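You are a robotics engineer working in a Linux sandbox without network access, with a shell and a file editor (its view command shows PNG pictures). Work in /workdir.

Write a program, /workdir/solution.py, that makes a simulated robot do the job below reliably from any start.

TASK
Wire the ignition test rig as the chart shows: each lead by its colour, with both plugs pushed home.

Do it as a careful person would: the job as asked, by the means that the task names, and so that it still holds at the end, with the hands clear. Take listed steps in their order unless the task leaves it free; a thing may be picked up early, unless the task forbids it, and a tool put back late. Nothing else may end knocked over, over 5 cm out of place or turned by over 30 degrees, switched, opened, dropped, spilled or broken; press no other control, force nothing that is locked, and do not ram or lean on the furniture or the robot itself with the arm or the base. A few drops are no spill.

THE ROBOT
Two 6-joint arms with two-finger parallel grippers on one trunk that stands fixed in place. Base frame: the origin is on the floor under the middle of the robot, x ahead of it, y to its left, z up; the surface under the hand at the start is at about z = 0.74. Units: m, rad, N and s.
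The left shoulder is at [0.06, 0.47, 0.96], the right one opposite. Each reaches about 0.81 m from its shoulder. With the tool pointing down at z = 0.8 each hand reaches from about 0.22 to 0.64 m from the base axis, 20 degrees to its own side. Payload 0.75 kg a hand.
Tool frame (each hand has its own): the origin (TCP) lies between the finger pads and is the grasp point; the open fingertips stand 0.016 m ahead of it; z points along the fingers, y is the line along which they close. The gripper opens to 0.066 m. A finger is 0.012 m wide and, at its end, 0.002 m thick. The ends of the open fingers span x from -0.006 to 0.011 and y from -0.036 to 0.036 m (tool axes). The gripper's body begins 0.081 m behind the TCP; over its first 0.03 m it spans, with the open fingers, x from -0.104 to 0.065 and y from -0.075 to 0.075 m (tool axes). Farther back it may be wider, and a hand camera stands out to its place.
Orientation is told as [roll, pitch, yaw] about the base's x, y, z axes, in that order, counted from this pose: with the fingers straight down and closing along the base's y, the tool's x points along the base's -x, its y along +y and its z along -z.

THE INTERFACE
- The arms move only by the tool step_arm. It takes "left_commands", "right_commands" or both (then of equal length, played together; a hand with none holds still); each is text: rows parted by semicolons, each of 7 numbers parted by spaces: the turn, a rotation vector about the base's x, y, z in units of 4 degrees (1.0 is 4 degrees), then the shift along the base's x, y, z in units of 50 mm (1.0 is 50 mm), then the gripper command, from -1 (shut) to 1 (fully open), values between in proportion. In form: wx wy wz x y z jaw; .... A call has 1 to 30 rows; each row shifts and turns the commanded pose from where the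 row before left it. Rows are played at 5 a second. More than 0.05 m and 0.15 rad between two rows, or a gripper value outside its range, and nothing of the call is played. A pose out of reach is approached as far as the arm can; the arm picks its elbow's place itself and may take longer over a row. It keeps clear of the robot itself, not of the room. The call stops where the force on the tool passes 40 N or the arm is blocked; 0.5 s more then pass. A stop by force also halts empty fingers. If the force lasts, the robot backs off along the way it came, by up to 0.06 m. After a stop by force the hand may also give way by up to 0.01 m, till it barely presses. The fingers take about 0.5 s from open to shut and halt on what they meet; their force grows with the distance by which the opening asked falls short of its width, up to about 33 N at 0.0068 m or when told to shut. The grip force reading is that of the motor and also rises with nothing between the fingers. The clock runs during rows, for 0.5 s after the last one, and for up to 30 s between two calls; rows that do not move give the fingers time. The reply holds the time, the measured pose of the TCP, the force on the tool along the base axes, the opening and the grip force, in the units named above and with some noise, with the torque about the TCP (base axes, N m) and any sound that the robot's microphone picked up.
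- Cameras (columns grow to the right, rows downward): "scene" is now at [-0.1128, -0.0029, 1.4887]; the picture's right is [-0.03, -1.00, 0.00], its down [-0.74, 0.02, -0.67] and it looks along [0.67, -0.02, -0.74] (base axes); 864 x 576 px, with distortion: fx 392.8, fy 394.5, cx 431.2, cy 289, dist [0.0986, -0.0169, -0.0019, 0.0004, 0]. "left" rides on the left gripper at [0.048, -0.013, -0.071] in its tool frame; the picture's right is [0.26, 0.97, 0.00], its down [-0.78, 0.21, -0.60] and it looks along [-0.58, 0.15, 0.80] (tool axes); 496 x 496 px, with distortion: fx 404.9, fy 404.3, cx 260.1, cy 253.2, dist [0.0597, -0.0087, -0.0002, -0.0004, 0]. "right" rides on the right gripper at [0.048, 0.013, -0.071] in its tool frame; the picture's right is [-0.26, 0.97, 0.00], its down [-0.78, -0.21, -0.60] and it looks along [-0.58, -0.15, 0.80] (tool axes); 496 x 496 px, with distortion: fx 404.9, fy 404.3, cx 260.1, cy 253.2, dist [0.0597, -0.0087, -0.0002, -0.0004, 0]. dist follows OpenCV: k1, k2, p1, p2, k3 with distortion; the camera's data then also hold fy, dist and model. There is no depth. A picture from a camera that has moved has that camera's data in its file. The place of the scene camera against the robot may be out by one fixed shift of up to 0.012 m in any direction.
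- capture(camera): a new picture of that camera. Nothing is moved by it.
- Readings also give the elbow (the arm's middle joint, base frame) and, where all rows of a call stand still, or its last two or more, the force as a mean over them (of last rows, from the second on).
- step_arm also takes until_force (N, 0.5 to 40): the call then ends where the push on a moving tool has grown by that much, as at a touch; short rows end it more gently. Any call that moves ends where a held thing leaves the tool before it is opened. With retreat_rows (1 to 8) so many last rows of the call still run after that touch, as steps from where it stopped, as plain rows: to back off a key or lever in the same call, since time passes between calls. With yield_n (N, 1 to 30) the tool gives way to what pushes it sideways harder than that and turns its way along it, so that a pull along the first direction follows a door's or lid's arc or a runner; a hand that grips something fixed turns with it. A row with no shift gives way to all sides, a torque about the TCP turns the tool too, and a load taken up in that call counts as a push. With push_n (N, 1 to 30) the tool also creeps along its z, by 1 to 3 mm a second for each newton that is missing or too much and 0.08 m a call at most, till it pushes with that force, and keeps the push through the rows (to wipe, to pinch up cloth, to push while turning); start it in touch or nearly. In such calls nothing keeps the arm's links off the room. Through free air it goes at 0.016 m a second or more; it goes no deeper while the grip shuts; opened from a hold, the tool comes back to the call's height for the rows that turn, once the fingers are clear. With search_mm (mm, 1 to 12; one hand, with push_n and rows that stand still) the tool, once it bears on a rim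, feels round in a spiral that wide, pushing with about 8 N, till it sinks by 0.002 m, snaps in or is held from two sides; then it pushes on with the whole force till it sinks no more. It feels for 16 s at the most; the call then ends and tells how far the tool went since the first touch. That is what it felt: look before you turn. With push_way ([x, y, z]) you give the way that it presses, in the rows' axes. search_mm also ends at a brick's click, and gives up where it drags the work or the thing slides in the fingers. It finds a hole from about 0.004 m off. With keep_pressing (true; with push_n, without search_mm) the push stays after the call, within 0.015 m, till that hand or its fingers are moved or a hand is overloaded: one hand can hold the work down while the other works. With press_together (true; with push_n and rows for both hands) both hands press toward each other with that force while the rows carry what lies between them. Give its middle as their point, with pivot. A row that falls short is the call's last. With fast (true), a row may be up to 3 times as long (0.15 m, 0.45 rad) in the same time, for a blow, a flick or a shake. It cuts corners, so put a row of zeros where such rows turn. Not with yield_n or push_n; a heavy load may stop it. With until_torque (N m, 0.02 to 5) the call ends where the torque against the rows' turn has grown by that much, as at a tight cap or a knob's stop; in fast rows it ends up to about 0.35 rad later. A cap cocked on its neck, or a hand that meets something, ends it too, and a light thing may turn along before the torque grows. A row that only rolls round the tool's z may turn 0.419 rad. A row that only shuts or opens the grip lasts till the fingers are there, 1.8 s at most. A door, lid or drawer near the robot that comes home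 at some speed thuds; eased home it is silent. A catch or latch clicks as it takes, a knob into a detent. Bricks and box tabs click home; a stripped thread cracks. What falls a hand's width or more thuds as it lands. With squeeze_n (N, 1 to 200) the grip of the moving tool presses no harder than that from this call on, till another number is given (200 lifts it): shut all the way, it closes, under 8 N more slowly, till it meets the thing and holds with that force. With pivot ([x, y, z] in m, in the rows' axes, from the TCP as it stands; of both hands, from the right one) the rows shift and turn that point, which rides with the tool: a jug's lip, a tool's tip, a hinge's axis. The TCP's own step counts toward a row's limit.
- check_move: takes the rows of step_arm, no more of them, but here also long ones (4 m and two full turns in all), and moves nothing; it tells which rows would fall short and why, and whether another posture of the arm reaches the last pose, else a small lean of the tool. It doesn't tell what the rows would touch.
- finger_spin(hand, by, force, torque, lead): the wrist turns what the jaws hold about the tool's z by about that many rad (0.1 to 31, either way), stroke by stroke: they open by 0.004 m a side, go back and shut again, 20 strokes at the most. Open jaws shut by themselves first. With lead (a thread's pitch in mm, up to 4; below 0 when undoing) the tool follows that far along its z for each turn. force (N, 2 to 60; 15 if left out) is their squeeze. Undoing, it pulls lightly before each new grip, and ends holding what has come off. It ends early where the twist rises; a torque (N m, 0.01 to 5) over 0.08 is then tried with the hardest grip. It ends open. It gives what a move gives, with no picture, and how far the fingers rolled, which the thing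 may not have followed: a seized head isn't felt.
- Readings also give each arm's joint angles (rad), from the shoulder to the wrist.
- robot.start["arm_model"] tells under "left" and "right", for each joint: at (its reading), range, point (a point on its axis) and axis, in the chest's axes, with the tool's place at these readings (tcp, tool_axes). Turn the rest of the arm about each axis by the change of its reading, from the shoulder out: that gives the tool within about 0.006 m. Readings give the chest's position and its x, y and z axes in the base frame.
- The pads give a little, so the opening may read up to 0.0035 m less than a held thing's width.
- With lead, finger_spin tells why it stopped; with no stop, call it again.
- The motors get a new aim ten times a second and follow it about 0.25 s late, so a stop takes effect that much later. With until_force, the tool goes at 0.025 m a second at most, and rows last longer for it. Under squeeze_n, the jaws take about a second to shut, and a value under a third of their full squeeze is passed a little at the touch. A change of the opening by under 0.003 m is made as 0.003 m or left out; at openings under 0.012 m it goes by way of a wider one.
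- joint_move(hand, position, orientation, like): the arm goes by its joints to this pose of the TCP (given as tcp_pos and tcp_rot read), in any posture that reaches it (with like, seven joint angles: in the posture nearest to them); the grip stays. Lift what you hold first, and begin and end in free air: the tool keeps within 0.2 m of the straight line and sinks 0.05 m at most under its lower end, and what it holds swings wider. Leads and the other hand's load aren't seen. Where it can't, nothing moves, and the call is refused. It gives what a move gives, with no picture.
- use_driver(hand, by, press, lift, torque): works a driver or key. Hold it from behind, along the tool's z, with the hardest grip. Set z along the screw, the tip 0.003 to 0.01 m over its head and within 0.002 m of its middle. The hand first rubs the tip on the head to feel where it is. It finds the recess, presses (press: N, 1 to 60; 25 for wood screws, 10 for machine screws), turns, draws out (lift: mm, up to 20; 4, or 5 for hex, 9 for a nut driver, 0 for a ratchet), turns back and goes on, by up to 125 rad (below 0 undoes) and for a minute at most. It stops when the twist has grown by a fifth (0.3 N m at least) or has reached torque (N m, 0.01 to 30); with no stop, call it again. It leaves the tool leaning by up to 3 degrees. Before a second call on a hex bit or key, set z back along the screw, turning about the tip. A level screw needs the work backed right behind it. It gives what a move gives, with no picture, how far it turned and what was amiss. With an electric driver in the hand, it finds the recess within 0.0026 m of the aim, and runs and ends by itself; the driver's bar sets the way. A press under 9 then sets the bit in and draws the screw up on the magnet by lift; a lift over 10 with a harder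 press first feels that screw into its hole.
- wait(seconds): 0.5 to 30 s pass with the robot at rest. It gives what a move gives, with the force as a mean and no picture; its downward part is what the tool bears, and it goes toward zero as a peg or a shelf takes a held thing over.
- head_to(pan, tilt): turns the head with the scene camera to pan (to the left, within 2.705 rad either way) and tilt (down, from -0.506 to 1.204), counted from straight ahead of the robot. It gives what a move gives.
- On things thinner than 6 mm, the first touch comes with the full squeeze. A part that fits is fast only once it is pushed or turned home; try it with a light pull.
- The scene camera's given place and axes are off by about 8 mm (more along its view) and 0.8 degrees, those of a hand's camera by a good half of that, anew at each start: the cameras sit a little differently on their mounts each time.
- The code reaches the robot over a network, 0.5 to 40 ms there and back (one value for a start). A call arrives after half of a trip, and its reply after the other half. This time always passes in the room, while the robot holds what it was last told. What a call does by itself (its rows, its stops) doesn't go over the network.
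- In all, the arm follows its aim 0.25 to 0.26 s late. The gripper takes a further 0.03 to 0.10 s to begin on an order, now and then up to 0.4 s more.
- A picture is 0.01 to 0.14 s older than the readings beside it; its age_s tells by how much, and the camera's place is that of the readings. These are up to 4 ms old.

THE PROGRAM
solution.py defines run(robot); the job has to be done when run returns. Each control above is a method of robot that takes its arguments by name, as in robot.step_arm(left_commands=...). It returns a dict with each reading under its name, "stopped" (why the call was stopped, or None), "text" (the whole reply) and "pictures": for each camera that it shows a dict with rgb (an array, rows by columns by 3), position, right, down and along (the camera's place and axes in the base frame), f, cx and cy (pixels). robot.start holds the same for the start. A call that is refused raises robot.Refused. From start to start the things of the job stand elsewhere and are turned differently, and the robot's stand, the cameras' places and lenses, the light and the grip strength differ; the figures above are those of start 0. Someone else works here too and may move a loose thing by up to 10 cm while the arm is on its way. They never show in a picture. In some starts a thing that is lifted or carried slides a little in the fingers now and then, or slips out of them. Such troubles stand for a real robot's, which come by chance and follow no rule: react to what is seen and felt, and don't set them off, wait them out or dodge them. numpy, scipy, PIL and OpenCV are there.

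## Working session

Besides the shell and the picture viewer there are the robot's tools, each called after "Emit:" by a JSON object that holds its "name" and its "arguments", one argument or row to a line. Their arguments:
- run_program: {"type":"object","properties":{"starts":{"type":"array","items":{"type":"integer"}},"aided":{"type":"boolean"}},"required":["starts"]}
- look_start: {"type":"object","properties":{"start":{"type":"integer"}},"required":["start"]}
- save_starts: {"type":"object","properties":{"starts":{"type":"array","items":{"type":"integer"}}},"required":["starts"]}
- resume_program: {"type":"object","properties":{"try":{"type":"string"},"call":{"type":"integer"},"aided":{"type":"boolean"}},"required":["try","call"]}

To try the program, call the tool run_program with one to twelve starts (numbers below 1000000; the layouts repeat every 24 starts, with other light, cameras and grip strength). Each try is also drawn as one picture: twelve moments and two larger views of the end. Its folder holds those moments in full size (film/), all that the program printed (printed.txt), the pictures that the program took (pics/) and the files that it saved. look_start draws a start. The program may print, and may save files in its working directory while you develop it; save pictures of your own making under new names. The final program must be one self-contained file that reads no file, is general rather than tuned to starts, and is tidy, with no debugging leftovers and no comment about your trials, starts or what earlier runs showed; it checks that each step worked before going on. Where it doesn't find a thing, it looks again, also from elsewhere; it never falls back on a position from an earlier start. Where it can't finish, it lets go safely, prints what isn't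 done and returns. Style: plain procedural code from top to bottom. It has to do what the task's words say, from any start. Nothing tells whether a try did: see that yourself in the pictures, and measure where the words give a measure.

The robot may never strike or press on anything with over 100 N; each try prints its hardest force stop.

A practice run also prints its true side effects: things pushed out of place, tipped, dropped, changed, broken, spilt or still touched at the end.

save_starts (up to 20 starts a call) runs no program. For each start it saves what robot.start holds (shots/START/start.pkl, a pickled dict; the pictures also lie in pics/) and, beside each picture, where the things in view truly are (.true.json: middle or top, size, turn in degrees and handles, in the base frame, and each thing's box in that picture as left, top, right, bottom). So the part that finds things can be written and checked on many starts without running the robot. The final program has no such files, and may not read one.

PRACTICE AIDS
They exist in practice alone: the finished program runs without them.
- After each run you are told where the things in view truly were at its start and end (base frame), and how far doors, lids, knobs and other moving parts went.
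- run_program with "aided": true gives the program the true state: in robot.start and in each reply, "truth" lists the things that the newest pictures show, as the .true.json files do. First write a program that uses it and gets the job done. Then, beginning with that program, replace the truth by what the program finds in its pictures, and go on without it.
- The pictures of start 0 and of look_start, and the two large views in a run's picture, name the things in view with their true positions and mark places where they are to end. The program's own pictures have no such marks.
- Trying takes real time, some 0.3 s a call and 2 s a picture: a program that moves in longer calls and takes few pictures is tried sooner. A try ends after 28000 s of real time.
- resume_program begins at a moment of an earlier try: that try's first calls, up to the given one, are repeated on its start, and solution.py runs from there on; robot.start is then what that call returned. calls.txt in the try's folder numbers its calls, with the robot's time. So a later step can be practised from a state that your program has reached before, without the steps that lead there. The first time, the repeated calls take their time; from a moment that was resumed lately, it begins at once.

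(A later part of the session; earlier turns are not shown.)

View /workdir/dev/a.png

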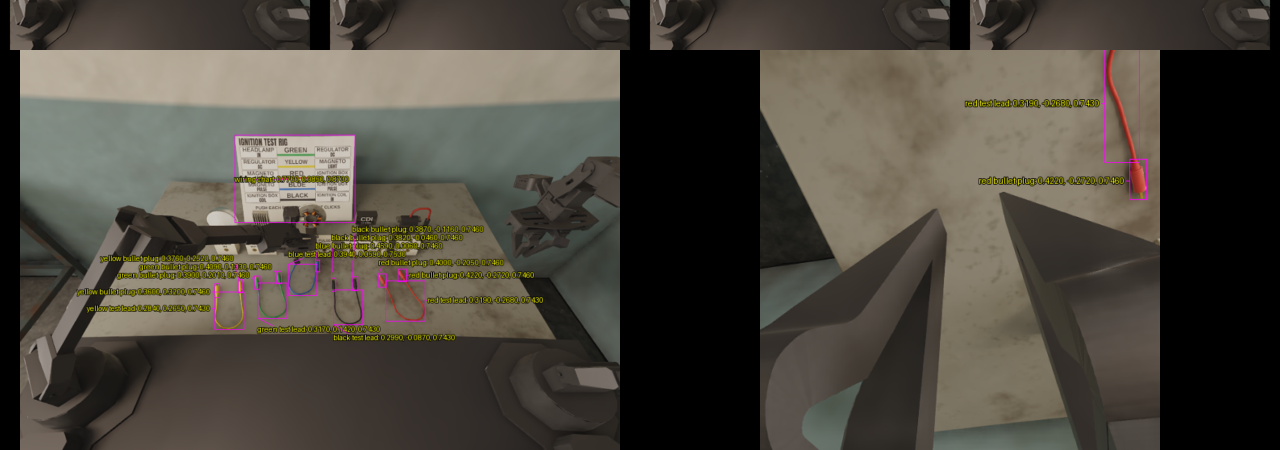

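```bash
cd /workdir; ls -la dev; cat dev/base.py
```

```text
total 18244
drwxr-xr-x 2 agent agent    4096 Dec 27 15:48 .
drwxr-xr-x 7 agent agent    4096 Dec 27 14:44 ..
-rw-r--r-- 1 agent agent  461691 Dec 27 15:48 a.png
-rw-r--r-- 1 agent agent 1377586 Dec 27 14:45 b.png
-rw-r--r-- 1 agent agent   20614 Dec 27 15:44 base.py
-rw-r--r-- 1 agent agent   18821 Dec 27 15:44 cal0.pkl
-rw-r--r-- 1 agent agent   20107 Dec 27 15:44 cal12.pkl
-rw-r--r-- 1 agent agent   19350 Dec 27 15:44 cal21.pkl
-rw-r--r-- 1 agent agent   19816 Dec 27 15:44 cal9.pkl
-rw-r--r-- 1 agent agent     999 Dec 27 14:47 cam.py
-rw-r--r-- 1 agent agent    1081 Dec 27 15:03 e0.py
-rw-r--r-- 1 agent agent    1152 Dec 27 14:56 e1.py
-rw-r--r-- 1 agent agent    1260 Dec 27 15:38 e10.py
-rw-r--r-- 1 agent agent    1483 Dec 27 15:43 e11.py
-rw-r--r-- 1 agent agent    1093 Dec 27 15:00 e2.py
-rw-r--r-- 1 agent agent     634 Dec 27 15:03 e3.py
-rw-r--r-- 1 agent agent     322 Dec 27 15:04 e4.py
-rw-r--r-- 1 agent agent     418 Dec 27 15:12 e5.py
-rw-r--r-- 1 agent agent     920 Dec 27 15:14 e6.py
-rw-r--r-- 1 agent agent     711 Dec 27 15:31 e7.py
-rw-r--r-- 1 agent agent    1039 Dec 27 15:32 e8.py
-rw-r--r-- 1 agent agent    1044 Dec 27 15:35 e9.py
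-rw-r--r-- 1 agent agent     869 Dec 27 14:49 kin.py
-rw-r--r-- 1 agent agent 2380798 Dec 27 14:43 m0.png
-rw-r--r-- 1 agent agent 2785690 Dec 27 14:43 m12.png
-rw-r--r-- 1 agent agent 2448165 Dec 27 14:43 m16.png
-rw-r--r-- 1 agent agent 2715006 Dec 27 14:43 m4.png
-rw-r--r-- 1 agent agent 2476607 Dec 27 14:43 m8.png
-rw-r--r-- 1 agent agent 3771850 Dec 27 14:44 mA.png
-rw-r--r-- 1 agent agent     736 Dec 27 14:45 mm.py
-rw-r--r-- 1 agent agent     850 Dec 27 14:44 mont.py
-rwxr-xr-x 1 agent agent     287 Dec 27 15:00 see.sh
-rw-r--r-- 1 agent agent     913 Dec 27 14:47 t1.py
-rw-r--r-- 1 agent agent     998 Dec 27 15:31 t10.py
-rw-r--r-- 1 agent agent     810 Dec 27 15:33 t11.py
-rw-r--r-- 1 agent agent     941 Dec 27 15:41 t12.py
-rw-r--r-- 1 agent agent     800 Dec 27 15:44 t13.py
-rw-r--r-- 1 agent agent    1972 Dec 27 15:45 t14.py
-rw-r--r-- 1 agent agent    1138 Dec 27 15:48 t15.py
-rw-r--r-- 1 agent agent     715 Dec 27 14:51 t2.py
-rw-r--r-- 1 agent agent     965 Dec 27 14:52 t3.py
-rw-r--r-- 1 agent agent    1473 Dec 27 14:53 t4.py
-rw-r--r-- 1 agent agent     885 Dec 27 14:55 t5.py
-rw-r--r-- 1 agent agent    3477 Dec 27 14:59 t6.py
-rw-r--r-- 1 agent agent     566 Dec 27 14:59 t7.py
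-rw-r--r-- 1 agent agent    1728 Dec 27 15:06 t8.py
-rw-r--r-- 1 agent agent     343 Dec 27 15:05 t9.py
-rw-r--r-- 1 agent agent    1310 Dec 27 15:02 util.py
import cv2
import numpy as np
from scipy import ndimage
from scipy.optimize import least_squares
from scipy.spatial.transform import Rotation

HANDS = ('left', 'right')
TABLE = 0.74
UP = np.array([0.0, 0.0, 1.0])
FINGERS_DOWN = np.diag([-1.0, 1.0, -1.0])
JOINTS = [0, 1, 3, 4, 5, 6]
PLAY = np.array([0.001, 0.012, 0.0045, 0.001, 0.001, 0.001])
STIFFNESS = np.array([73.0, 140.0, 300.0, 50.0, 95.0, 5.0])
FULL_OPENING = 0.066
RING, BARREL = 0.0076, 0.006
PLUG = np.array([0.025, 0.0138, -0.0132, -0.024, 0.0017, 0.0038, 0.0028, 0.0057])
TIP_X, TIP_Z = (-0.0014, 0.0085), 0.016
HUES = {'red': 3.0, 'yellow': 54.0, 'green': 141.0, 'blue': -141.0}


def unit(v):
    return v / np.linalg.norm(v, axis=-1, keepdims=True)


def heading(yaw):
    return np.array([np.cos(yaw), np.sin(yaw), 0.0])


def wrap(angle):
    return (angle + np.pi) % (2 * np.pi) - np.pi


def attitude(yaw=0.0, lean=0.0, roll=0.0):
    return Rotation.from_euler('yxz', [-lean, roll, yaw]).as_matrix() @ FINGERS_DOWN


def turn_between(a, b):
    return Rotation.from_matrix(b @ a.T).as_rotvec()


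def pose(bot, hand):
    reading = bot['reading']
    turn = Rotation.from_euler('xyz', reading[hand + '_tcp_rot']).as_matrix()
    return np.array(reading[hand + '_tcp_pos']), turn @ FINGERS_DOWN


def joints(bot, hand):
    return np.array(bot['reading'][hand + '_joint angles'])[JOINTS]


def forward(bot, hand, q):
    model = bot['model'][hand]
    turn, shift = np.eye(3), np.array(bot['reading']['chest position'])
    points, axes = [], []
    for angle, j in zip(q, JOINTS):
        point, axis = np.array(model['point'][j]), unit(np.array(model['axis'][j]))
        points.append(turn @ point + shift)
        axes.append(turn @ axis)
        step = cv2.Rodrigues(axis * (angle - model['at'][j]))[0]
        shift = shift + turn @ (point - step @ point)
        turn = turn @ step
    tcp = turn @ model['tcp'] + shift
    jacobian = np.hstack([np.cross(axes, tcp - np.array(points)), axes]).T
    return tcp, turn @ np.array(model['tool_axes']).T, jacobian


def inverse(bot, hand, q, place, axes):
    q = np.array(q)
    for _ in range(40):
        tcp, now, jacobian = forward(bot, hand, q)
        error = np.r_[place - tcp, turn_between(now, axes)]
        if np.abs(error).max() < 1e-5:
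            break
        step = np.linalg.solve(jacobian.T @ jacobian + 1e-5 * np.eye(6), jacobian.T @ error)
        q += step * min(1.0, 0.3 / np.abs(step).max())
    return q


def play_rows(bot, hand, steps, **options):
    jaw = min(2 * bot['opening'][hand] / FULL_OPENING - 1, 1.0)
    rows = ['%.4f %.4f %.4f %.4f %.4f %.4f %.3f' % (*(s[3:] / np.radians(4)), *(s[:3] / 0.05), jaw) for s in steps]
    reply = bot['robot'].step_arm(**{hand + '_commands': ';'.join(rows)}, **options)
    bot['reading'] = reply
    return reply


def move(bot, hand, place, axes, speed=0.2, **options):
    here, now = pose(bot, hand)
    way = np.r_[place - here, turn_between(now, axes)]
    count = int(np.clip(np.ceil(max(np.linalg.norm(way[:3]) / (speed / 5), np.linalg.norm(way[3:]) / 0.12)), 1, 30))
    jacobian = forward(bot, hand, inverse(bot, hand, joints(bot, hand), place, axes))[2]
    travel = np.linalg.solve(jacobian, way)
    wanted = np.where(np.abs(travel) > 0.0012, np.sign(travel) * PLAY, bot['slack'][hand] * 0.7)
    way = way + jacobian @ (wanted - bot['slack'][hand])
    bot['slack'][hand] = wanted
    return play_rows(bot, hand, [way / count] * count, **options)


def settle(bot, hand, place, axes, within=0.0015, tries=4):
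    for _ in range(tries):
        here, now = pose(bot, hand)
        if np.linalg.norm(place - here) < within and np.linalg.norm(turn_between(now, axes)) < 0.025:
            break
        move(bot, hand, place, axes, 0.1)
    return np.linalg.norm(place - pose(bot, hand)[0])


def set_jaws(bot, hand, opening, **options):
    bot['opening'][hand] = opening
    return play_rows(bot, hand, [np.zeros(6)], **options)[hand + '_width']


def start_state(robot):
    return {'robot': robot, 'reading': robot.start, 'model': robot.start['arm_model'],
            'opening': {h: robot.start[h + '_width'] if robot.start[h + '_width'] > 0.013 else 0.0 for h in HANDS}, 'slack': {h: np.zeros(6) for h in HANDS},
            'mount': {h: np.zeros(3) for h in HANDS}}


def as_view(picture):
    return {'rgb': np.asarray(picture['rgb'], np.float32), 'eye': np.array(picture['position'], float),
            'axes': np.array([picture['right'], picture['down'], picture['along']], float),
            'lens': np.array([[picture['f'], 0, picture['cx']], [0, picture.get('fy', picture['f']), picture['cy']], [0, 0, 1.0]]),
            'dist': np.array(picture.get('dist', np.zeros(5)), float)}


def look(bot, camera):
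    view = as_view(bot['robot'].capture(camera=camera)['pictures'][camera])
    if camera in HANDS:
        view['eye'] += pose(bot, camera)[1] @ bot['mount'][camera]
    return view


def project(view, points):
    local = (np.asarray(points) - view['eye']) @ view['axes'].T
    depth = np.maximum(local[..., 2], 1e-3)
    x, y = local[..., 0] / depth, local[..., 1] / depth
    k1, k2, p1, p2, k3 = view['dist']
    r2 = np.minimum(x * x + y * y, 3.5)
    gain = 1 + r2 * (k1 + r2 * (k2 + r2 * k3))
    u = x * gain + 2 * p1 * x * y + p2 * (r2 + 2 * x * x)
    v = y * gain + p1 * (r2 + 2 * y * y) + 2 * p2 * x * y
    lens = view['lens']
    return np.stack([lens[0, 0] * u + lens[0, 2], lens[1, 1] * v + lens[1, 2]], -1)


def rays(view, pixels):
    flat = cv2.undistortPoints(np.array(pixels, float).reshape(-1, 1, 2), view['lens'], view['dist'])[:, 0]
    return unit(np.c_[flat, np.ones(len(flat))] @ view['axes'])


def sample(image, pixels):
    grid = np.asarray(pixels, np.float32)
    return cv2.remap(image, grid[..., 0], grid[..., 1], cv2.INTER_LINEAR, borderMode=cv2.BORDER_REPLICATE)


def in_picture(view, pixels, margin=0):
    rows, columns = view['rgb'].shape[:2]
    return np.all((pixels >= margin) & (pixels <= np.array([columns, rows]) - 1 - margin), axis=-1)


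def hue_and_saturation(rgb):
    level = rgb.mean(-1) + 0.05
    a = (rgb[..., 0] - (rgb[..., 1] + rgb[..., 2]) / 2) / level
    b = (rgb[..., 1] - rgb[..., 2]) * 0.866 / level
    return np.degrees(np.arctan2(b, a)), np.hypot(a, b)


def ramp(x, low, high):
    return np.clip((x - low) / (high - low), 0, 1)


def colour_maps(rgb, cell):
    hue, saturation = hue_and_saturation(rgb)
    maps = {name: ramp(saturation, 0.12, 0.5) * ramp(np.abs((hue - centre + 180) % 360 - 180), 32, 18)
            for name, centre in HUES.items()}
    level = cv2.GaussianBlur(rgb.max(-1), (0, 0), 0.0006 / cell)
    size = int(0.022 / cell) | 1
    ground = cv2.morphologyEx(np.minimum(level, 1.15), cv2.MORPH_CLOSE, cv2.getStructuringElement(cv2.MORPH_ELLIPSE, (size, size)))
    maps['black'] = ramp(level / ground, 0.85, 0.55) * ramp(saturation, 0.4, 0.25)
    return {k: m.astype(np.float32) for k, m in maps.items()}


def plug_template(yaw, cell):
    half = int(0.04 / cell)
    dx, dy = np.mgrid[-half:half + 1, -half:half + 1] * cell
    s = dx * np.cos(yaw) + dy * np.sin(yaw)
    t = np.abs(dy * np.cos(yaw) - dx * np.sin(yaw))

    def patch(s0, s1, t0, t1):
        inside = ramp(np.minimum(s - s0, s1 - s), -cell / 2, cell / 2) * ramp(np.minimum(t - t0, t1 - t), -cell / 2, cell / 2)
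        return inside / inside.sum()

    return (0.7 * patch(-0.013, 0.013, 0.002, 0.0055) + 0.3 * patch(-0.036, -0.013, -1, 0.0025)
            - 0.4 * patch(-0.02, 0.014, 0.008, 0.012) - 0.3 * patch(0.017, 0.036, 0.002, 0.007)
            - 0.2 * patch(0.028, 0.038, -1, 0.004) - 0.3 * patch(-0.034, -0.018, 0.0055, 0.008)).astype(np.float32)


def plug_candidates(member, grid, cell, yaws, count=6):
    scores = np.array([cv2.filter2D(member, -1, plug_template(yaw, cell), borderType=cv2.BORDER_CONSTANT) for yaw in yaws])
    best, which = scores.max(0), scores.argmax(0)
    found = []
    for _ in range(count):
        i, j = np.unravel_index(best.argmax(), best.shape)
        if best[i, j] < 0.2:
            break
        found.append({'place': grid[i, j].copy(), 'yaw': wrap(yaws[which[i, j]]), 'score': float(best[i, j])})
        offset = grid - grid[i, j]
        along = np.clip(offset @ heading(found[-1]['yaw']), -0.015, 0.008)
        best[np.linalg.norm(offset - along[..., None] * heading(found[-1]['yaw']), axis=-1) < 0.011] = 0
    return found


def top_view(view, low, high, cell, z):
    x, y = np.meshgrid(np.arange(low[0], high[0], cell), np.arange(low[1], high[1], cell), indexing='ij')
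    grid = np.stack([x, y, np.full_like(x, z)], -1)
    pixels = project(view, grid)
    seen = in_picture(view, pixels)
    rgb = sample(view['rgb'], pixels)
    return grid, rgb / np.median(rgb[seen], axis=0), seen


def outward(view, points, inner):
    """Pixels of outline points, and unit normals there, given neighbours along the outline and points inside."""
    pixels = project(view, points[0])
    along = unit(project(view, points[1]) - pixels)
    normals = along[:, ::-1] * [1, -1]
    return pixels, normals * np.sign(((pixels - project(view, inner)) * normals).sum(-1))[:, None]


def find_edges(image, pixels, normals, reach, contrast):
    steps = np.arange(-reach - 2, reach + 2.01, 0.5)
    lines = pixels[:, None] + normals[:, None] * steps[:, None]
    sideways = normals[:, None, ::-1] * [1.0, -1.0]
    profiles = sum(sample(image, lines + k * sideways) for k in (-1, 0, 1)) / 3
    strength = contrast(profiles[:, :-4], profiles[:, 4:])
    steps = steps[2:-2]
    peak = np.zeros(strength.shape, bool)
    peak[:, 1:-1] = (strength[:, 1:-1] >= strength[:, :-2]) & (strength[:, 1:-1] > strength[:, 2:])
    best = np.clip((strength * peak * (1 - 0.4 * (steps / (reach + 1)) ** 2)).argmax(1), 1, len(steps) - 2)
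    rows = np.arange(len(pixels))
    a, b, c = (strength[rows, best + k] for k in (-1, 0, 1))
    offset = steps[best] + 0.25 * np.clip((a - c) / np.minimum(a - 2 * b + c, -1e-6), -1, 1)
    return offset, np.maximum(b, 0) * peak[rows, best]


def tool_view(view, place, axes):
    """The same picture with its camera told in the tool's frame."""
    return dict(view, eye=(view['eye'] - place) @ axes, axes=view['axes'] @ axes)


def finger_outline(opening):
    points, ahead, inner = [], [], []
    for side in (1, -1):
        face = side * (opening / 2 + 0.0002)
        front, rear = np.array([TIP_X[0], face, TIP_Z]), np.array([TIP_X[1], face, TIP_Z])
        for corner, way, lengths in ((front, [-0.361, side * 0.099, -1], np.linspace(0.001, 0.03, 16)),
                                     (front, [1, 0, 0], np.linspace(0.0015, 0.0085, 10)),
                                     (rear + [0, side * 0.0022, 0], [0.2, side * 0.433, -1], np.linspace(0.001, 0.025, 16))):
            points += list(corner + np.outer(lengths, way))
            ahead += list(corner + np.outer(lengths + 0.001, way))
            inner += [(front + rear) / 2 + [0, side * 0.001, -0.015]] * len(lengths)
    return np.array([points, ahead]), np.array(inner)


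def darker_inside(inside, outside):
    a, b = inside.mean(-1), outside.mean(-1)
    return (b - a) / (a + b + 10)


def any_step(inside, outside):
    return np.linalg.norm(outside - inside, axis=-1) / (inside.mean(-1) + outside.mean(-1) + 20)


def fit_mount(view, opening):
    points, inner = finger_outline(opening)
    normals = outward(view, points, inner)[1]
    smooth = cv2.GaussianBlur(view['rgb'], (0, 0), 1.5)
    span = np.arange(-0.012, 0.0121, 0.001)
    shifts = np.stack(np.meshgrid(span, span, span), -1).reshape(-1, 3)
    pixels = project(view, points[0] - shifts[:, None])
    step = darker_inside(sample(smooth, pixels - 3 * normals), sample(smooth, pixels + 3 * normals))
    shift = shifts[np.minimum(np.abs(step) + step / 2, 0.15).mean(1).argmax()]
    for reach in (6, 3, 2):
        pixels = project(view, points[0] - shift)
        offset, strength = find_edges(view['rgb'], pixels, normals, reach, any_step)
        edges = pixels + normals * offset[:, None]
        fit = least_squares(lambda s: ((project(view, points[0] - s) - edges) * normals).sum(1) * ramp(strength, 0.02, 0.08),
                            shift, loss='cauchy', f_scale=0.5, x_scale=0.001)
        shift = fit.x
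    return shift, np.mean((np.abs(fit.fun) < 0.8) & (strength > 0.03))


def plug_axis(state):
    return np.array([np.cos(state[3]) * np.cos(state[4]), np.sin(state[3]) * np.cos(state[4]), np.sin(state[4])])


def plug_outline(view, state, shape=None):
    """Outline of a plug (middle, yaw, pitch): points with their neighbours, inner points, and which lie on the pin."""
    tip, front, rear, tail, r_pin, r_taper, r_tail, r_rim = PLUG if shape is None else shape
    axis = plug_axis(state)
    to_eye = view['eye'] - state[:3]
    facing = to_eye - axis * (to_eye @ axis)
    distance = np.linalg.norm(facing)
    facing = facing / distance
    across = np.cross(axis, facing)
    flip = 0.0 if to_eye @ axis < 0 else np.pi
    rows = []
    for side in (1, -1):
        for s0, s1, r0, r1, count in ((rear + 0.002, front - 0.002, BARREL, BARREL, 12), (tail + 0.001, rear - 0.003, r_tail, r_taper, 6),
                                      (tip - 0.007, tip - 0.002, r_pin, r_pin, 4)):
            flare = (r1 - r0) / (s1 - s0)
            for k in np.linspace(0, 1, count):
                s, r = s0 + k * (s1 - s0), r0 + k * (r1 - r0)
                graze = side * np.arccos(np.clip((r + flare * (to_eye @ axis - s)) / distance, -1, 1))
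                rows.append((s, r, graze, s + 0.0002, r + 0.0002 * flare, graze, s))
    rows += [(front, r_rim, a, front, r_rim, a + 0.02, front - 0.004) for a in flip + np.linspace(-1.0, 1.0, 9)]
    rows += [(rear, r_rim, a, rear, r_rim, a + 0.02, rear + 0.004) for a in flip + np.array([-2.1, -1.9, 1.9, 2.1])]
    rows = np.array(rows)
    points = [state[:3] + np.outer(s, axis) + np.outer(r * np.cos(a), facing) + np.outer(r * np.sin(a), across)
              for s, r, a in (rows[:, :3].T, rows[:, 3:6].T)]
    end = state[:3] + (tip - r_pin) * axis
    sight = unit(view['eye'] - end)
    onward = unit(axis - sight * (axis @ sight))
    angles = np.linspace(-0.8, 0.8, 7)
    dome = [end + r_pin * (np.outer(np.cos(a), onward) + np.outer(np.sin(a), across)) for a in (angles, angles + 0.02)]
    inner = np.vstack([state[:3] + np.outer(rows[:, 6], axis), np.tile(end, (len(angles), 1))])
    points = np.concatenate([points, dome], axis=1)
    return points, inner, (points[0] - state[:3]) @ axis > front + 0.001


def refine(misses, prior, state, steps, tolerance):
    """Gauss-Newton with outliers weighed down; misses are in pixels, the prior in standard deviations."""
    for _ in range(6):
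        r, p = misses(state), prior(state)
        weight = 1 / np.sqrt(1 + (r / tolerance) ** 2)
        now = np.r_[r * weight, 0.3 * p]
        slopes = np.array([np.r_[misses(state + d) * weight, 0.3 * prior(state + d)] - now for d in np.diag(steps)]).T
        state = state - steps * np.linalg.lstsq(slopes, now, rcond=None)[0]
    return state


def ring_outline(centre, axes, radius, count=40):
    angles = np.linspace(0, 2 * np.pi, count, endpoint=False)
    points = [centre + radius * (np.outer(np.cos(a), axes[1]) + np.outer(np.sin(a), axes[2])) for a in (angles, angles + 0.02)]
    return np.array(points), np.tile(centre, (count, 1))


def rig_axes(yaw):
    return np.array([heading(yaw), heading(yaw + np.pi / 2), UP])


def brass_map(rgb):
    hue, saturation = hue_and_saturation(rgb)
    return ramp(saturation, 0.2, 0.45) * ramp(np.abs(hue - 40), 24, 14)


def face_view(view, centre, axes, wide, high, cell):
    a, b = np.meshgrid(np.arange(-wide, wide, cell), np.arange(-high, high, cell))
    grid = centre + a[..., None] * axes[1] + b[..., None] * axes[2]
    pixels = project(view, grid)
    rgb = sample(view['rgb'], pixels)
    level = rgb.min(-1)
    white = np.median(rgb[level >= np.percentile(level, 85)], axis=0)
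    return grid, rgb / white * in_picture(view, pixels)[..., None], white


def annulus(inner, outer, cell, extent=0.012):
    half = int(extent / cell)
    r = np.hypot(*np.mgrid[-half:half + 1, -half:half + 1]) * cell
    inside = ramp(np.minimum(r - inner, outer - r), -cell / 2, cell / 2)
    return (inside / inside.sum()).astype(np.float32)


def fit_ring(view, centre, axes, white, depth_spread=0.02):
    sight = unit(centre - view['eye'])
    start = centre

    def brass_to_white(inside, outside):
        return np.minimum(outside.min(-1) - inside.min(-1), 1) * ramp(hue_and_saturation(inside)[1], 0.15, 0.35)

    image = (view['rgb'] / white).astype(np.float32)
    for reach in (6, 3, 2):
        points, inner = ring_outline(centre, axes, RING)
        pixels, normals = outward(view, points, inner)
        offset, strength = find_edges(image, pixels, normals, reach, brass_to_white)
        edges = pixels + normals * offset[:, None]
        weight = ramp(strength, 0.1, 0.2) * in_picture(view, edges, 3)
        rim = points[0] - centre
        fit = least_squares(lambda c: np.r_[((project(view, c + rim) - edges) * normals).sum(1) * weight, 0.4 * (c - start) @ sight / depth_spread],
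                            centre, loss='cauchy', f_scale=0.5, x_scale=0.001)
        centre = fit.x
    return centre, np.mean((np.abs(fit.fun[:-1]) < 0.8) & (weight > 0.5))


def find_ring(view, expected, axes, reach=0.02):
    cell = 0.0005
    grid, rgb, white = face_view(view, expected, axes, reach + 0.012, reach + 0.012, cell)
    brass = brass_map(rgb).astype(np.float32)
    bright = ramp(rgb.min(-1), 0.4, 0.7).astype(np.float32)
    outer = annulus(RING + 0.0007, RING + 0.003, cell)
    score = cv2.filter2D(brass, -1, annulus(0.0035, RING - 0.0004, cell) - outer) * np.abs(cv2.filter2D(bright, -1, outer)) ** 0.5
    score[~(np.linalg.norm(grid - expected, axis=-1) < reach)] = 0
    best = np.unravel_index(np.nanargmax(score), score.shape)
    return (*fit_ring(view, grid[best], axes, white), score[best])


def fit_plug(view, start, prior, reaches=(9, 5, 3, 2, 2), hidden=None):
    state = np.array(start, float)
    for reach in reaches:
        points, inner, pin = plug_outline(view, state)
        pixels, normals = outward(view, points, inner)
        offset, strength = find_edges(view['rgb'], pixels, normals, reach, any_step)
        edges = pixels + normals * offset[:, None]
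        shown = in_picture(view, pixels, 4) & (True if hidden is None else ~hidden(points[0]))
        weight = ramp(strength, 0.03, 0.1) * shown

        def misses(s):
            return ((project(view, plug_outline(view, s)[0][0]) - edges) * normals).sum(1) * weight

        state = refine(misses, prior, state, np.array([1e-5] * 3 + [1e-3] * 2), max(0.4, reach / 6))
    return state, np.sum((np.abs(misses(state)) < 0.8) & (weight > 0.3)) / max(shown.sum(), 1)


SOCKET_HEIGHT = 0.766
ROW = np.array([0.312, 0.216, 0.168, 0.072, 0.024, -0.024, -0.120, -0.168, -0.216, -0.312])


def find_rig(view):
    cell = 0.002
    grid, rgb, seen = top_view(view, (0.34, -0.56), (0.72, 0.56), cell, SOCKET_HEIGHT)
    level = np.log(rgb.min(-1) + 0.05).astype(np.float32)
    warm = (np.log(rgb[..., 0] + 0.05) - np.log(rgb[..., 2] + 0.05)).astype(np.float32)
    spot, around = annulus(-1, 0.006, cell, 0.02), annulus(0.010, 0.016, cell, 0.02)
    spots = np.sqrt(ramp(cv2.filter2D(level, -1, around - spot), 0.05, 0.6) * ramp(cv2.filter2D(warm, -1, spot - around), 0, 0.25))
    spots = cv2.GaussianBlur(spots * ramp(cv2.filter2D(level, -1, around), -0.3, 0) * seen, (0, 0), 1)
    best = (0, None, None)
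    for yaw in np.arange(-0.25, 0.25, 0.008):
        for scale in np.arange(0.96, 1.041, 0.01):
            shifts = np.outer(ROW * scale / cell, rig_axes(yaw)[1, :2])
            total = sum(ndimage.shift(spots, -np.round(shift), order=0) for shift in shifts) / len(ROW)
            if total.max() > best[0]:
                best = (total.max(), grid[np.unravel_index(total.argmax(), total.shape)], yaw, scale)
    return best


def find_rings(view, middle, axes, wide, high):
    cell = 0.001
    grid, rgb, white = face_view(view, middle, axes, wide + 0.012, high + 0.012, cell)
    brass = brass_map(rgb).astype(np.float32)
    outer = annulus(RING + 0.0015, RING + 0.004, cell)
    score = cv2.filter2D(brass, -1, annulus(0.0035, RING - 0.0008, cell) - outer)
    score *= ramp(cv2.filter2D(rgb.min(-1).astype(np.float32), -1, outer), 0.3, 0.55)
    rings = []
    for place in grid[(score > 0.3) & (score == ndimage.maximum_filter(score, 21))]:
        centre, quality = fit_ring(view, place, axes, white)
        if quality > 0.7:
            rings.append(centre)
    return rings
```

```bash
cd /workdir; cat dev/e0.py; echo ------; cat dev/e10.py; echo ------; cat dev/e11.py; echo ------; cat dev/t13.py; echo ------; cat dev/t14.py
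```

```text
def show(bot,h,tag=''):
    r=bot['reading']; print(tag,r[h+'_tcp_pos'],r[h+'_tcp_rot'],r[h+'_force'],r[h+'_width'],r['stopped'],[l for l in r['text'].split('\n') if not l.startswith(('left','right','chest','head','time'))],r['time_s'])
def truth(bot,name):
    for t in bot['robot'].wait(seconds=0.5).get('truth',[]):
        if name in t['name']: print('   ',t)
np.set_printoptions(precision=4,suppress=True)
def held(bot,h,v,lean=0.4,guess=None):
    p,A=pose(bot,h)
    G=attitude(0,lean,0)
    tv=dict(v,eye=G@((v['eye']-p)@A),axes=v['axes']@A@G.T)
    s0=np.r_[G@[0.0035,0,0.011],0,-0.05] if guess is None else guess
    side=np.sign(tv['eye'][1]); w=bot['reading'][h+'_width']/2
    def hidden(P):
        k=(side*(w+0.0012)-tv['eye'][1])/(P[:,1]-tv['eye'][1]); X=(tv['eye']+k[:,None]*(P-tv['eye']))@G
        return (k<1)&(X[:,2]<TIP_Z+0.001)&(X[:,0]<TIP_X[1]+0.2*(TIP_Z-X[:,2])+0.001)&(X[:,0]>TIP_X[0]-0.36*(TIP_Z-X[:,2])-0.001)
    s,q=fit_plug(tv,s0,lambda s:(s-s0)/[0.006,0.001,0.003,0.03,0.1],hidden=hidden)
    ax=plug_axis(s)
    return s,q,(s[:3]+0.025*ax)@G,ax@G
------
def run(robot):
    bot=start_state(robot); h='left'
    r=robot.wait(seconds=0.5); bot['reading']=r
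    A=attitude(0.12,0.4,-0.1); ax=rig_axes(0.12)
    C=np.array([0.4845,0.0945,0.7772])
    settle(bot,h,C-0.022*ax[0],A); move(bot,h,C-0.012*ax[0],A)
    tip=np.array([0.0035,0,0.011])+0.025*(ax[0]@A)
    def where():
        p,B=pose(bot,h); return ax@(p+B@tip-C-A@tip)
    for i in range(20):
        off=where()
        if off[0]>0.0005: break
        play_rows(bot,h,[np.r_[(0.002 if off[0]<-0.004 else 0.001)*ax[0]-0.5*(off[1]*ax[1]+off[2]*ax[2]),0,0,0]])
        show(bot,h,'near %d %s'%(i,where()*1000))
    s0=where()[0]; sent=np.zeros(6)
    for i,F in enumerate([2,4,6,8,10,12,14,16,18,20,20,22,22,24,24,26,26,28,28]):
        p,B=pose(bot,h); J=forward(bot,h,joints(bot,h))[2]
        comp=J@((J.T@np.r_[ax[0],np.cross(B@tip,ax[0])])/STIFFNESS)
        want=np.r_[(where()[0]-s0+0.0005)*ax[0],0,0,0]+comp*F
        play_rows(bot,h,[want-sent]); sent=want
        show(bot,h,'push %d %s F %.1f'%(i,where()*1000,F))
        if i%4==3: look(bot,h); truth(bot,'blue bullet')
        if 'click' in bot['reading']['text'] or bot['reading']['stopped']: print(bot['reading']['text'],bot['reading'].keys()); break
    look(bot,h); truth(bot,'blue bullet')
------
import pickle
def reachable(bot,hand,place,axes):
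    wrist=place-0.2*axes[:,2]
    return 0.25<np.linalg.norm(wrist-[0.06,0.47*(1 if hand=='left' else -1),0.96])<0.58
def run(robot):
    bot=start_state(robot); log=[]
    for h,s in (('left',1),('right',-1)):
        move(bot,h,np.array([0.3,0.45*s,1.0]),attitude())
    robot.head_to(pan=0,tilt=0.85)
    sv=look(bot,'scene'); sc,c,yaw,scale=find_rig(sv); print(sc,c,yaw,scale)
    rng=np.random.default_rng(1)
    for h,s in (('left',1),('right',-1)):
        set_jaws(bot,h,0.066)
        move(bot,h,np.array([0.33,0.44*s,0.87]),attitude(0.8*s,0,0))
        v=look(bot,h); m,q=fit_mount(tool_view(v,*pose(bot,h)),bot['reading'][h+'_width']); print(h,m,q); bot['mount'][h]=m
        for y in (0.28,0.24,0.19,0.19,0.12,0.12,0.05,0.05,0.03,0.0,-0.03):
            for k in range(200):
                A=attitude(rng.uniform(-0.6,0.6),rng.uniform(0.25,0.7),rng.uniform(-0.5,0.2)*s)
                along=A@[-0.58,0.15*s,0.8]
                p=c+[0,y*s,0]-along*rng.uniform(0.07,0.14)
                if reachable(bot,h,p,A) and p[2]>0.805 and p[0]<c[0]-0.065: break
            else: continue
            move(bot,h,p,A); v=look(bot,h)
            log.append((h,dict(v,rgb=v['rgb'].astype(np.uint8)),pose(bot,h),joints(bot,h),bot['slack'][h].copy(),p))
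        move(bot,h,np.array([0.33,0.2*s,0.95]),attitude())
        move(bot,h,np.array([0.3,0.45*s,1.0]),attitude())
    pickle.dump((log,c,bot['model'],sv),open('log.pkl','wb'))
------
import sys,pickle,time,json,glob; sys.path.insert(0,'/workdir/dev')
from base import *
from util import *
for s in (0,9,12,21):
    log,c,model,sv=pickle.load(open(f'/workdir/runs/019_start{s}/log.pkl','rb'))
    out=[]
    for h,v,(p,A),q,slack,tg in log:
        v=dict(v,rgb=v['rgb'].astype(np.float32))
        m=v['eye']+v['axes'][2]*(c[0]-v['eye'][0])/v['axes'][2][0]; m[2]=c[2]
        R=find_rings(v,m,rig_axes(0),0.16,0.04)
        S=c+np.outer(ROW,[0,1,0])
        idx=[int(np.argmin(np.linalg.norm(S-r,axis=1))) for r in R]
        print(s,h,[(i,np.round((r-S[i])*1000).astype(int).tolist()) for i,r in zip(idx,R)])
        out.append((h,tool_view(dict(v,rgb=None),p,A),p,A,q,slack,[(i,(r-p)@A) for i,r in zip(idx,R)]))
    pickle.dump((out,c,model),open(f'/workdir/dev/cal{s}.pkl','wb'))
------
import sys,pickle,time,json,glob; sys.path.insert(0,'/workdir/dev')
from base import *
from util import *
np.set_printoptions(precision=2)
def solve(s,extra):
    out,c,model=pickle.load(open(f'/workdir/dev/cal{s}.pkl','rb'))
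    bot={'model':model,'reading':{'chest position':[0,0,0.96]}}
    obs=[]
    for h,v,p,A,q,slack,R in out:
        if s==0 and h=='left' and len(R)>1 and R[0][0]==R[1][0]: R=[(3+k,r) for k,(i,r) in enumerate(R)]
        if R: obs.append((h,v,inverse(bot,h,q,p,A),slack,R,p,A))
    # x: rig(3) z, ringscale, gap in, gap out, per arm: offsets6, camrot3, backlash6, camshift3
    sd=np.r_[0.015,0.015,0.02,0.002,0.05,0.02,0.02,np.tile(np.r_[[0.05]*6,[0.01 if 'c' in extra else 1e-6]*3,[0.01 if 'b' in extra else 1e-6]*6,[0.003 if 't' in extra else 1e-7]*3],2)]
    def res(x,split=False):
        x=x*sd; r=[]
        gaps=np.array([0,.096,.048,.096,.048,.048,.096,.048,.048,.096]); gaps=gaps*np.where(gaps>.05,1+x[6],1+x[5]); row=0.312-np.cumsum(gaps); row-=(row[0]+row[-1])/2
        S=c+[x[0],x[1],x[3]]+np.outer(row,rig_axes(x[2])[1])
        for h,v,q,slack,R,p0,A0 in obs:
            a=x[7:25] if h=='left' else x[25:]
            p,A,J=forward(bot,h,q+a[:6]-a[9:15]*np.sign(slack))
            C=Rotation.from_rotvec(a[6:9]).as_matrix()
            for i,m in R:
                d=C@(m-v['eye']); e=(S[i]-p)@A-v['eye']-a[15:18]; n=np.linalg.norm(d)
                r.append(np.r_[(v['axes'][:2]@(unit(e)-unit(d)))*n/0.001,(np.linalg.norm(e)/(n*(1+x[4]))-1)/0.01])
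        return np.array(r) if split else np.r_[np.ravel(r),x/sd]
    f=least_squares(res,np.zeros(len(sd)),loss='soft_l1')
    x=f.x*sd; r=res(f.x,True)
    print(s,extra,'rms',r.std(0),'rig',(c[:2]+x[:2])*1000,x[2]*57.3,x[3]*1000,'scales%',x[4:7]*100)
    for a in (x[7:25],x[25:]): print('     off deg',a[:6]*57.3,'cam',a[6:9]*57.3,'bl',a[9:15]*57.3,'t',a[15:]*1000)
    return r,obs
if __name__=='__main__':
  for s in (0,9,12,21):
    for e in ('','c','cbt'): solve(s,e)
```

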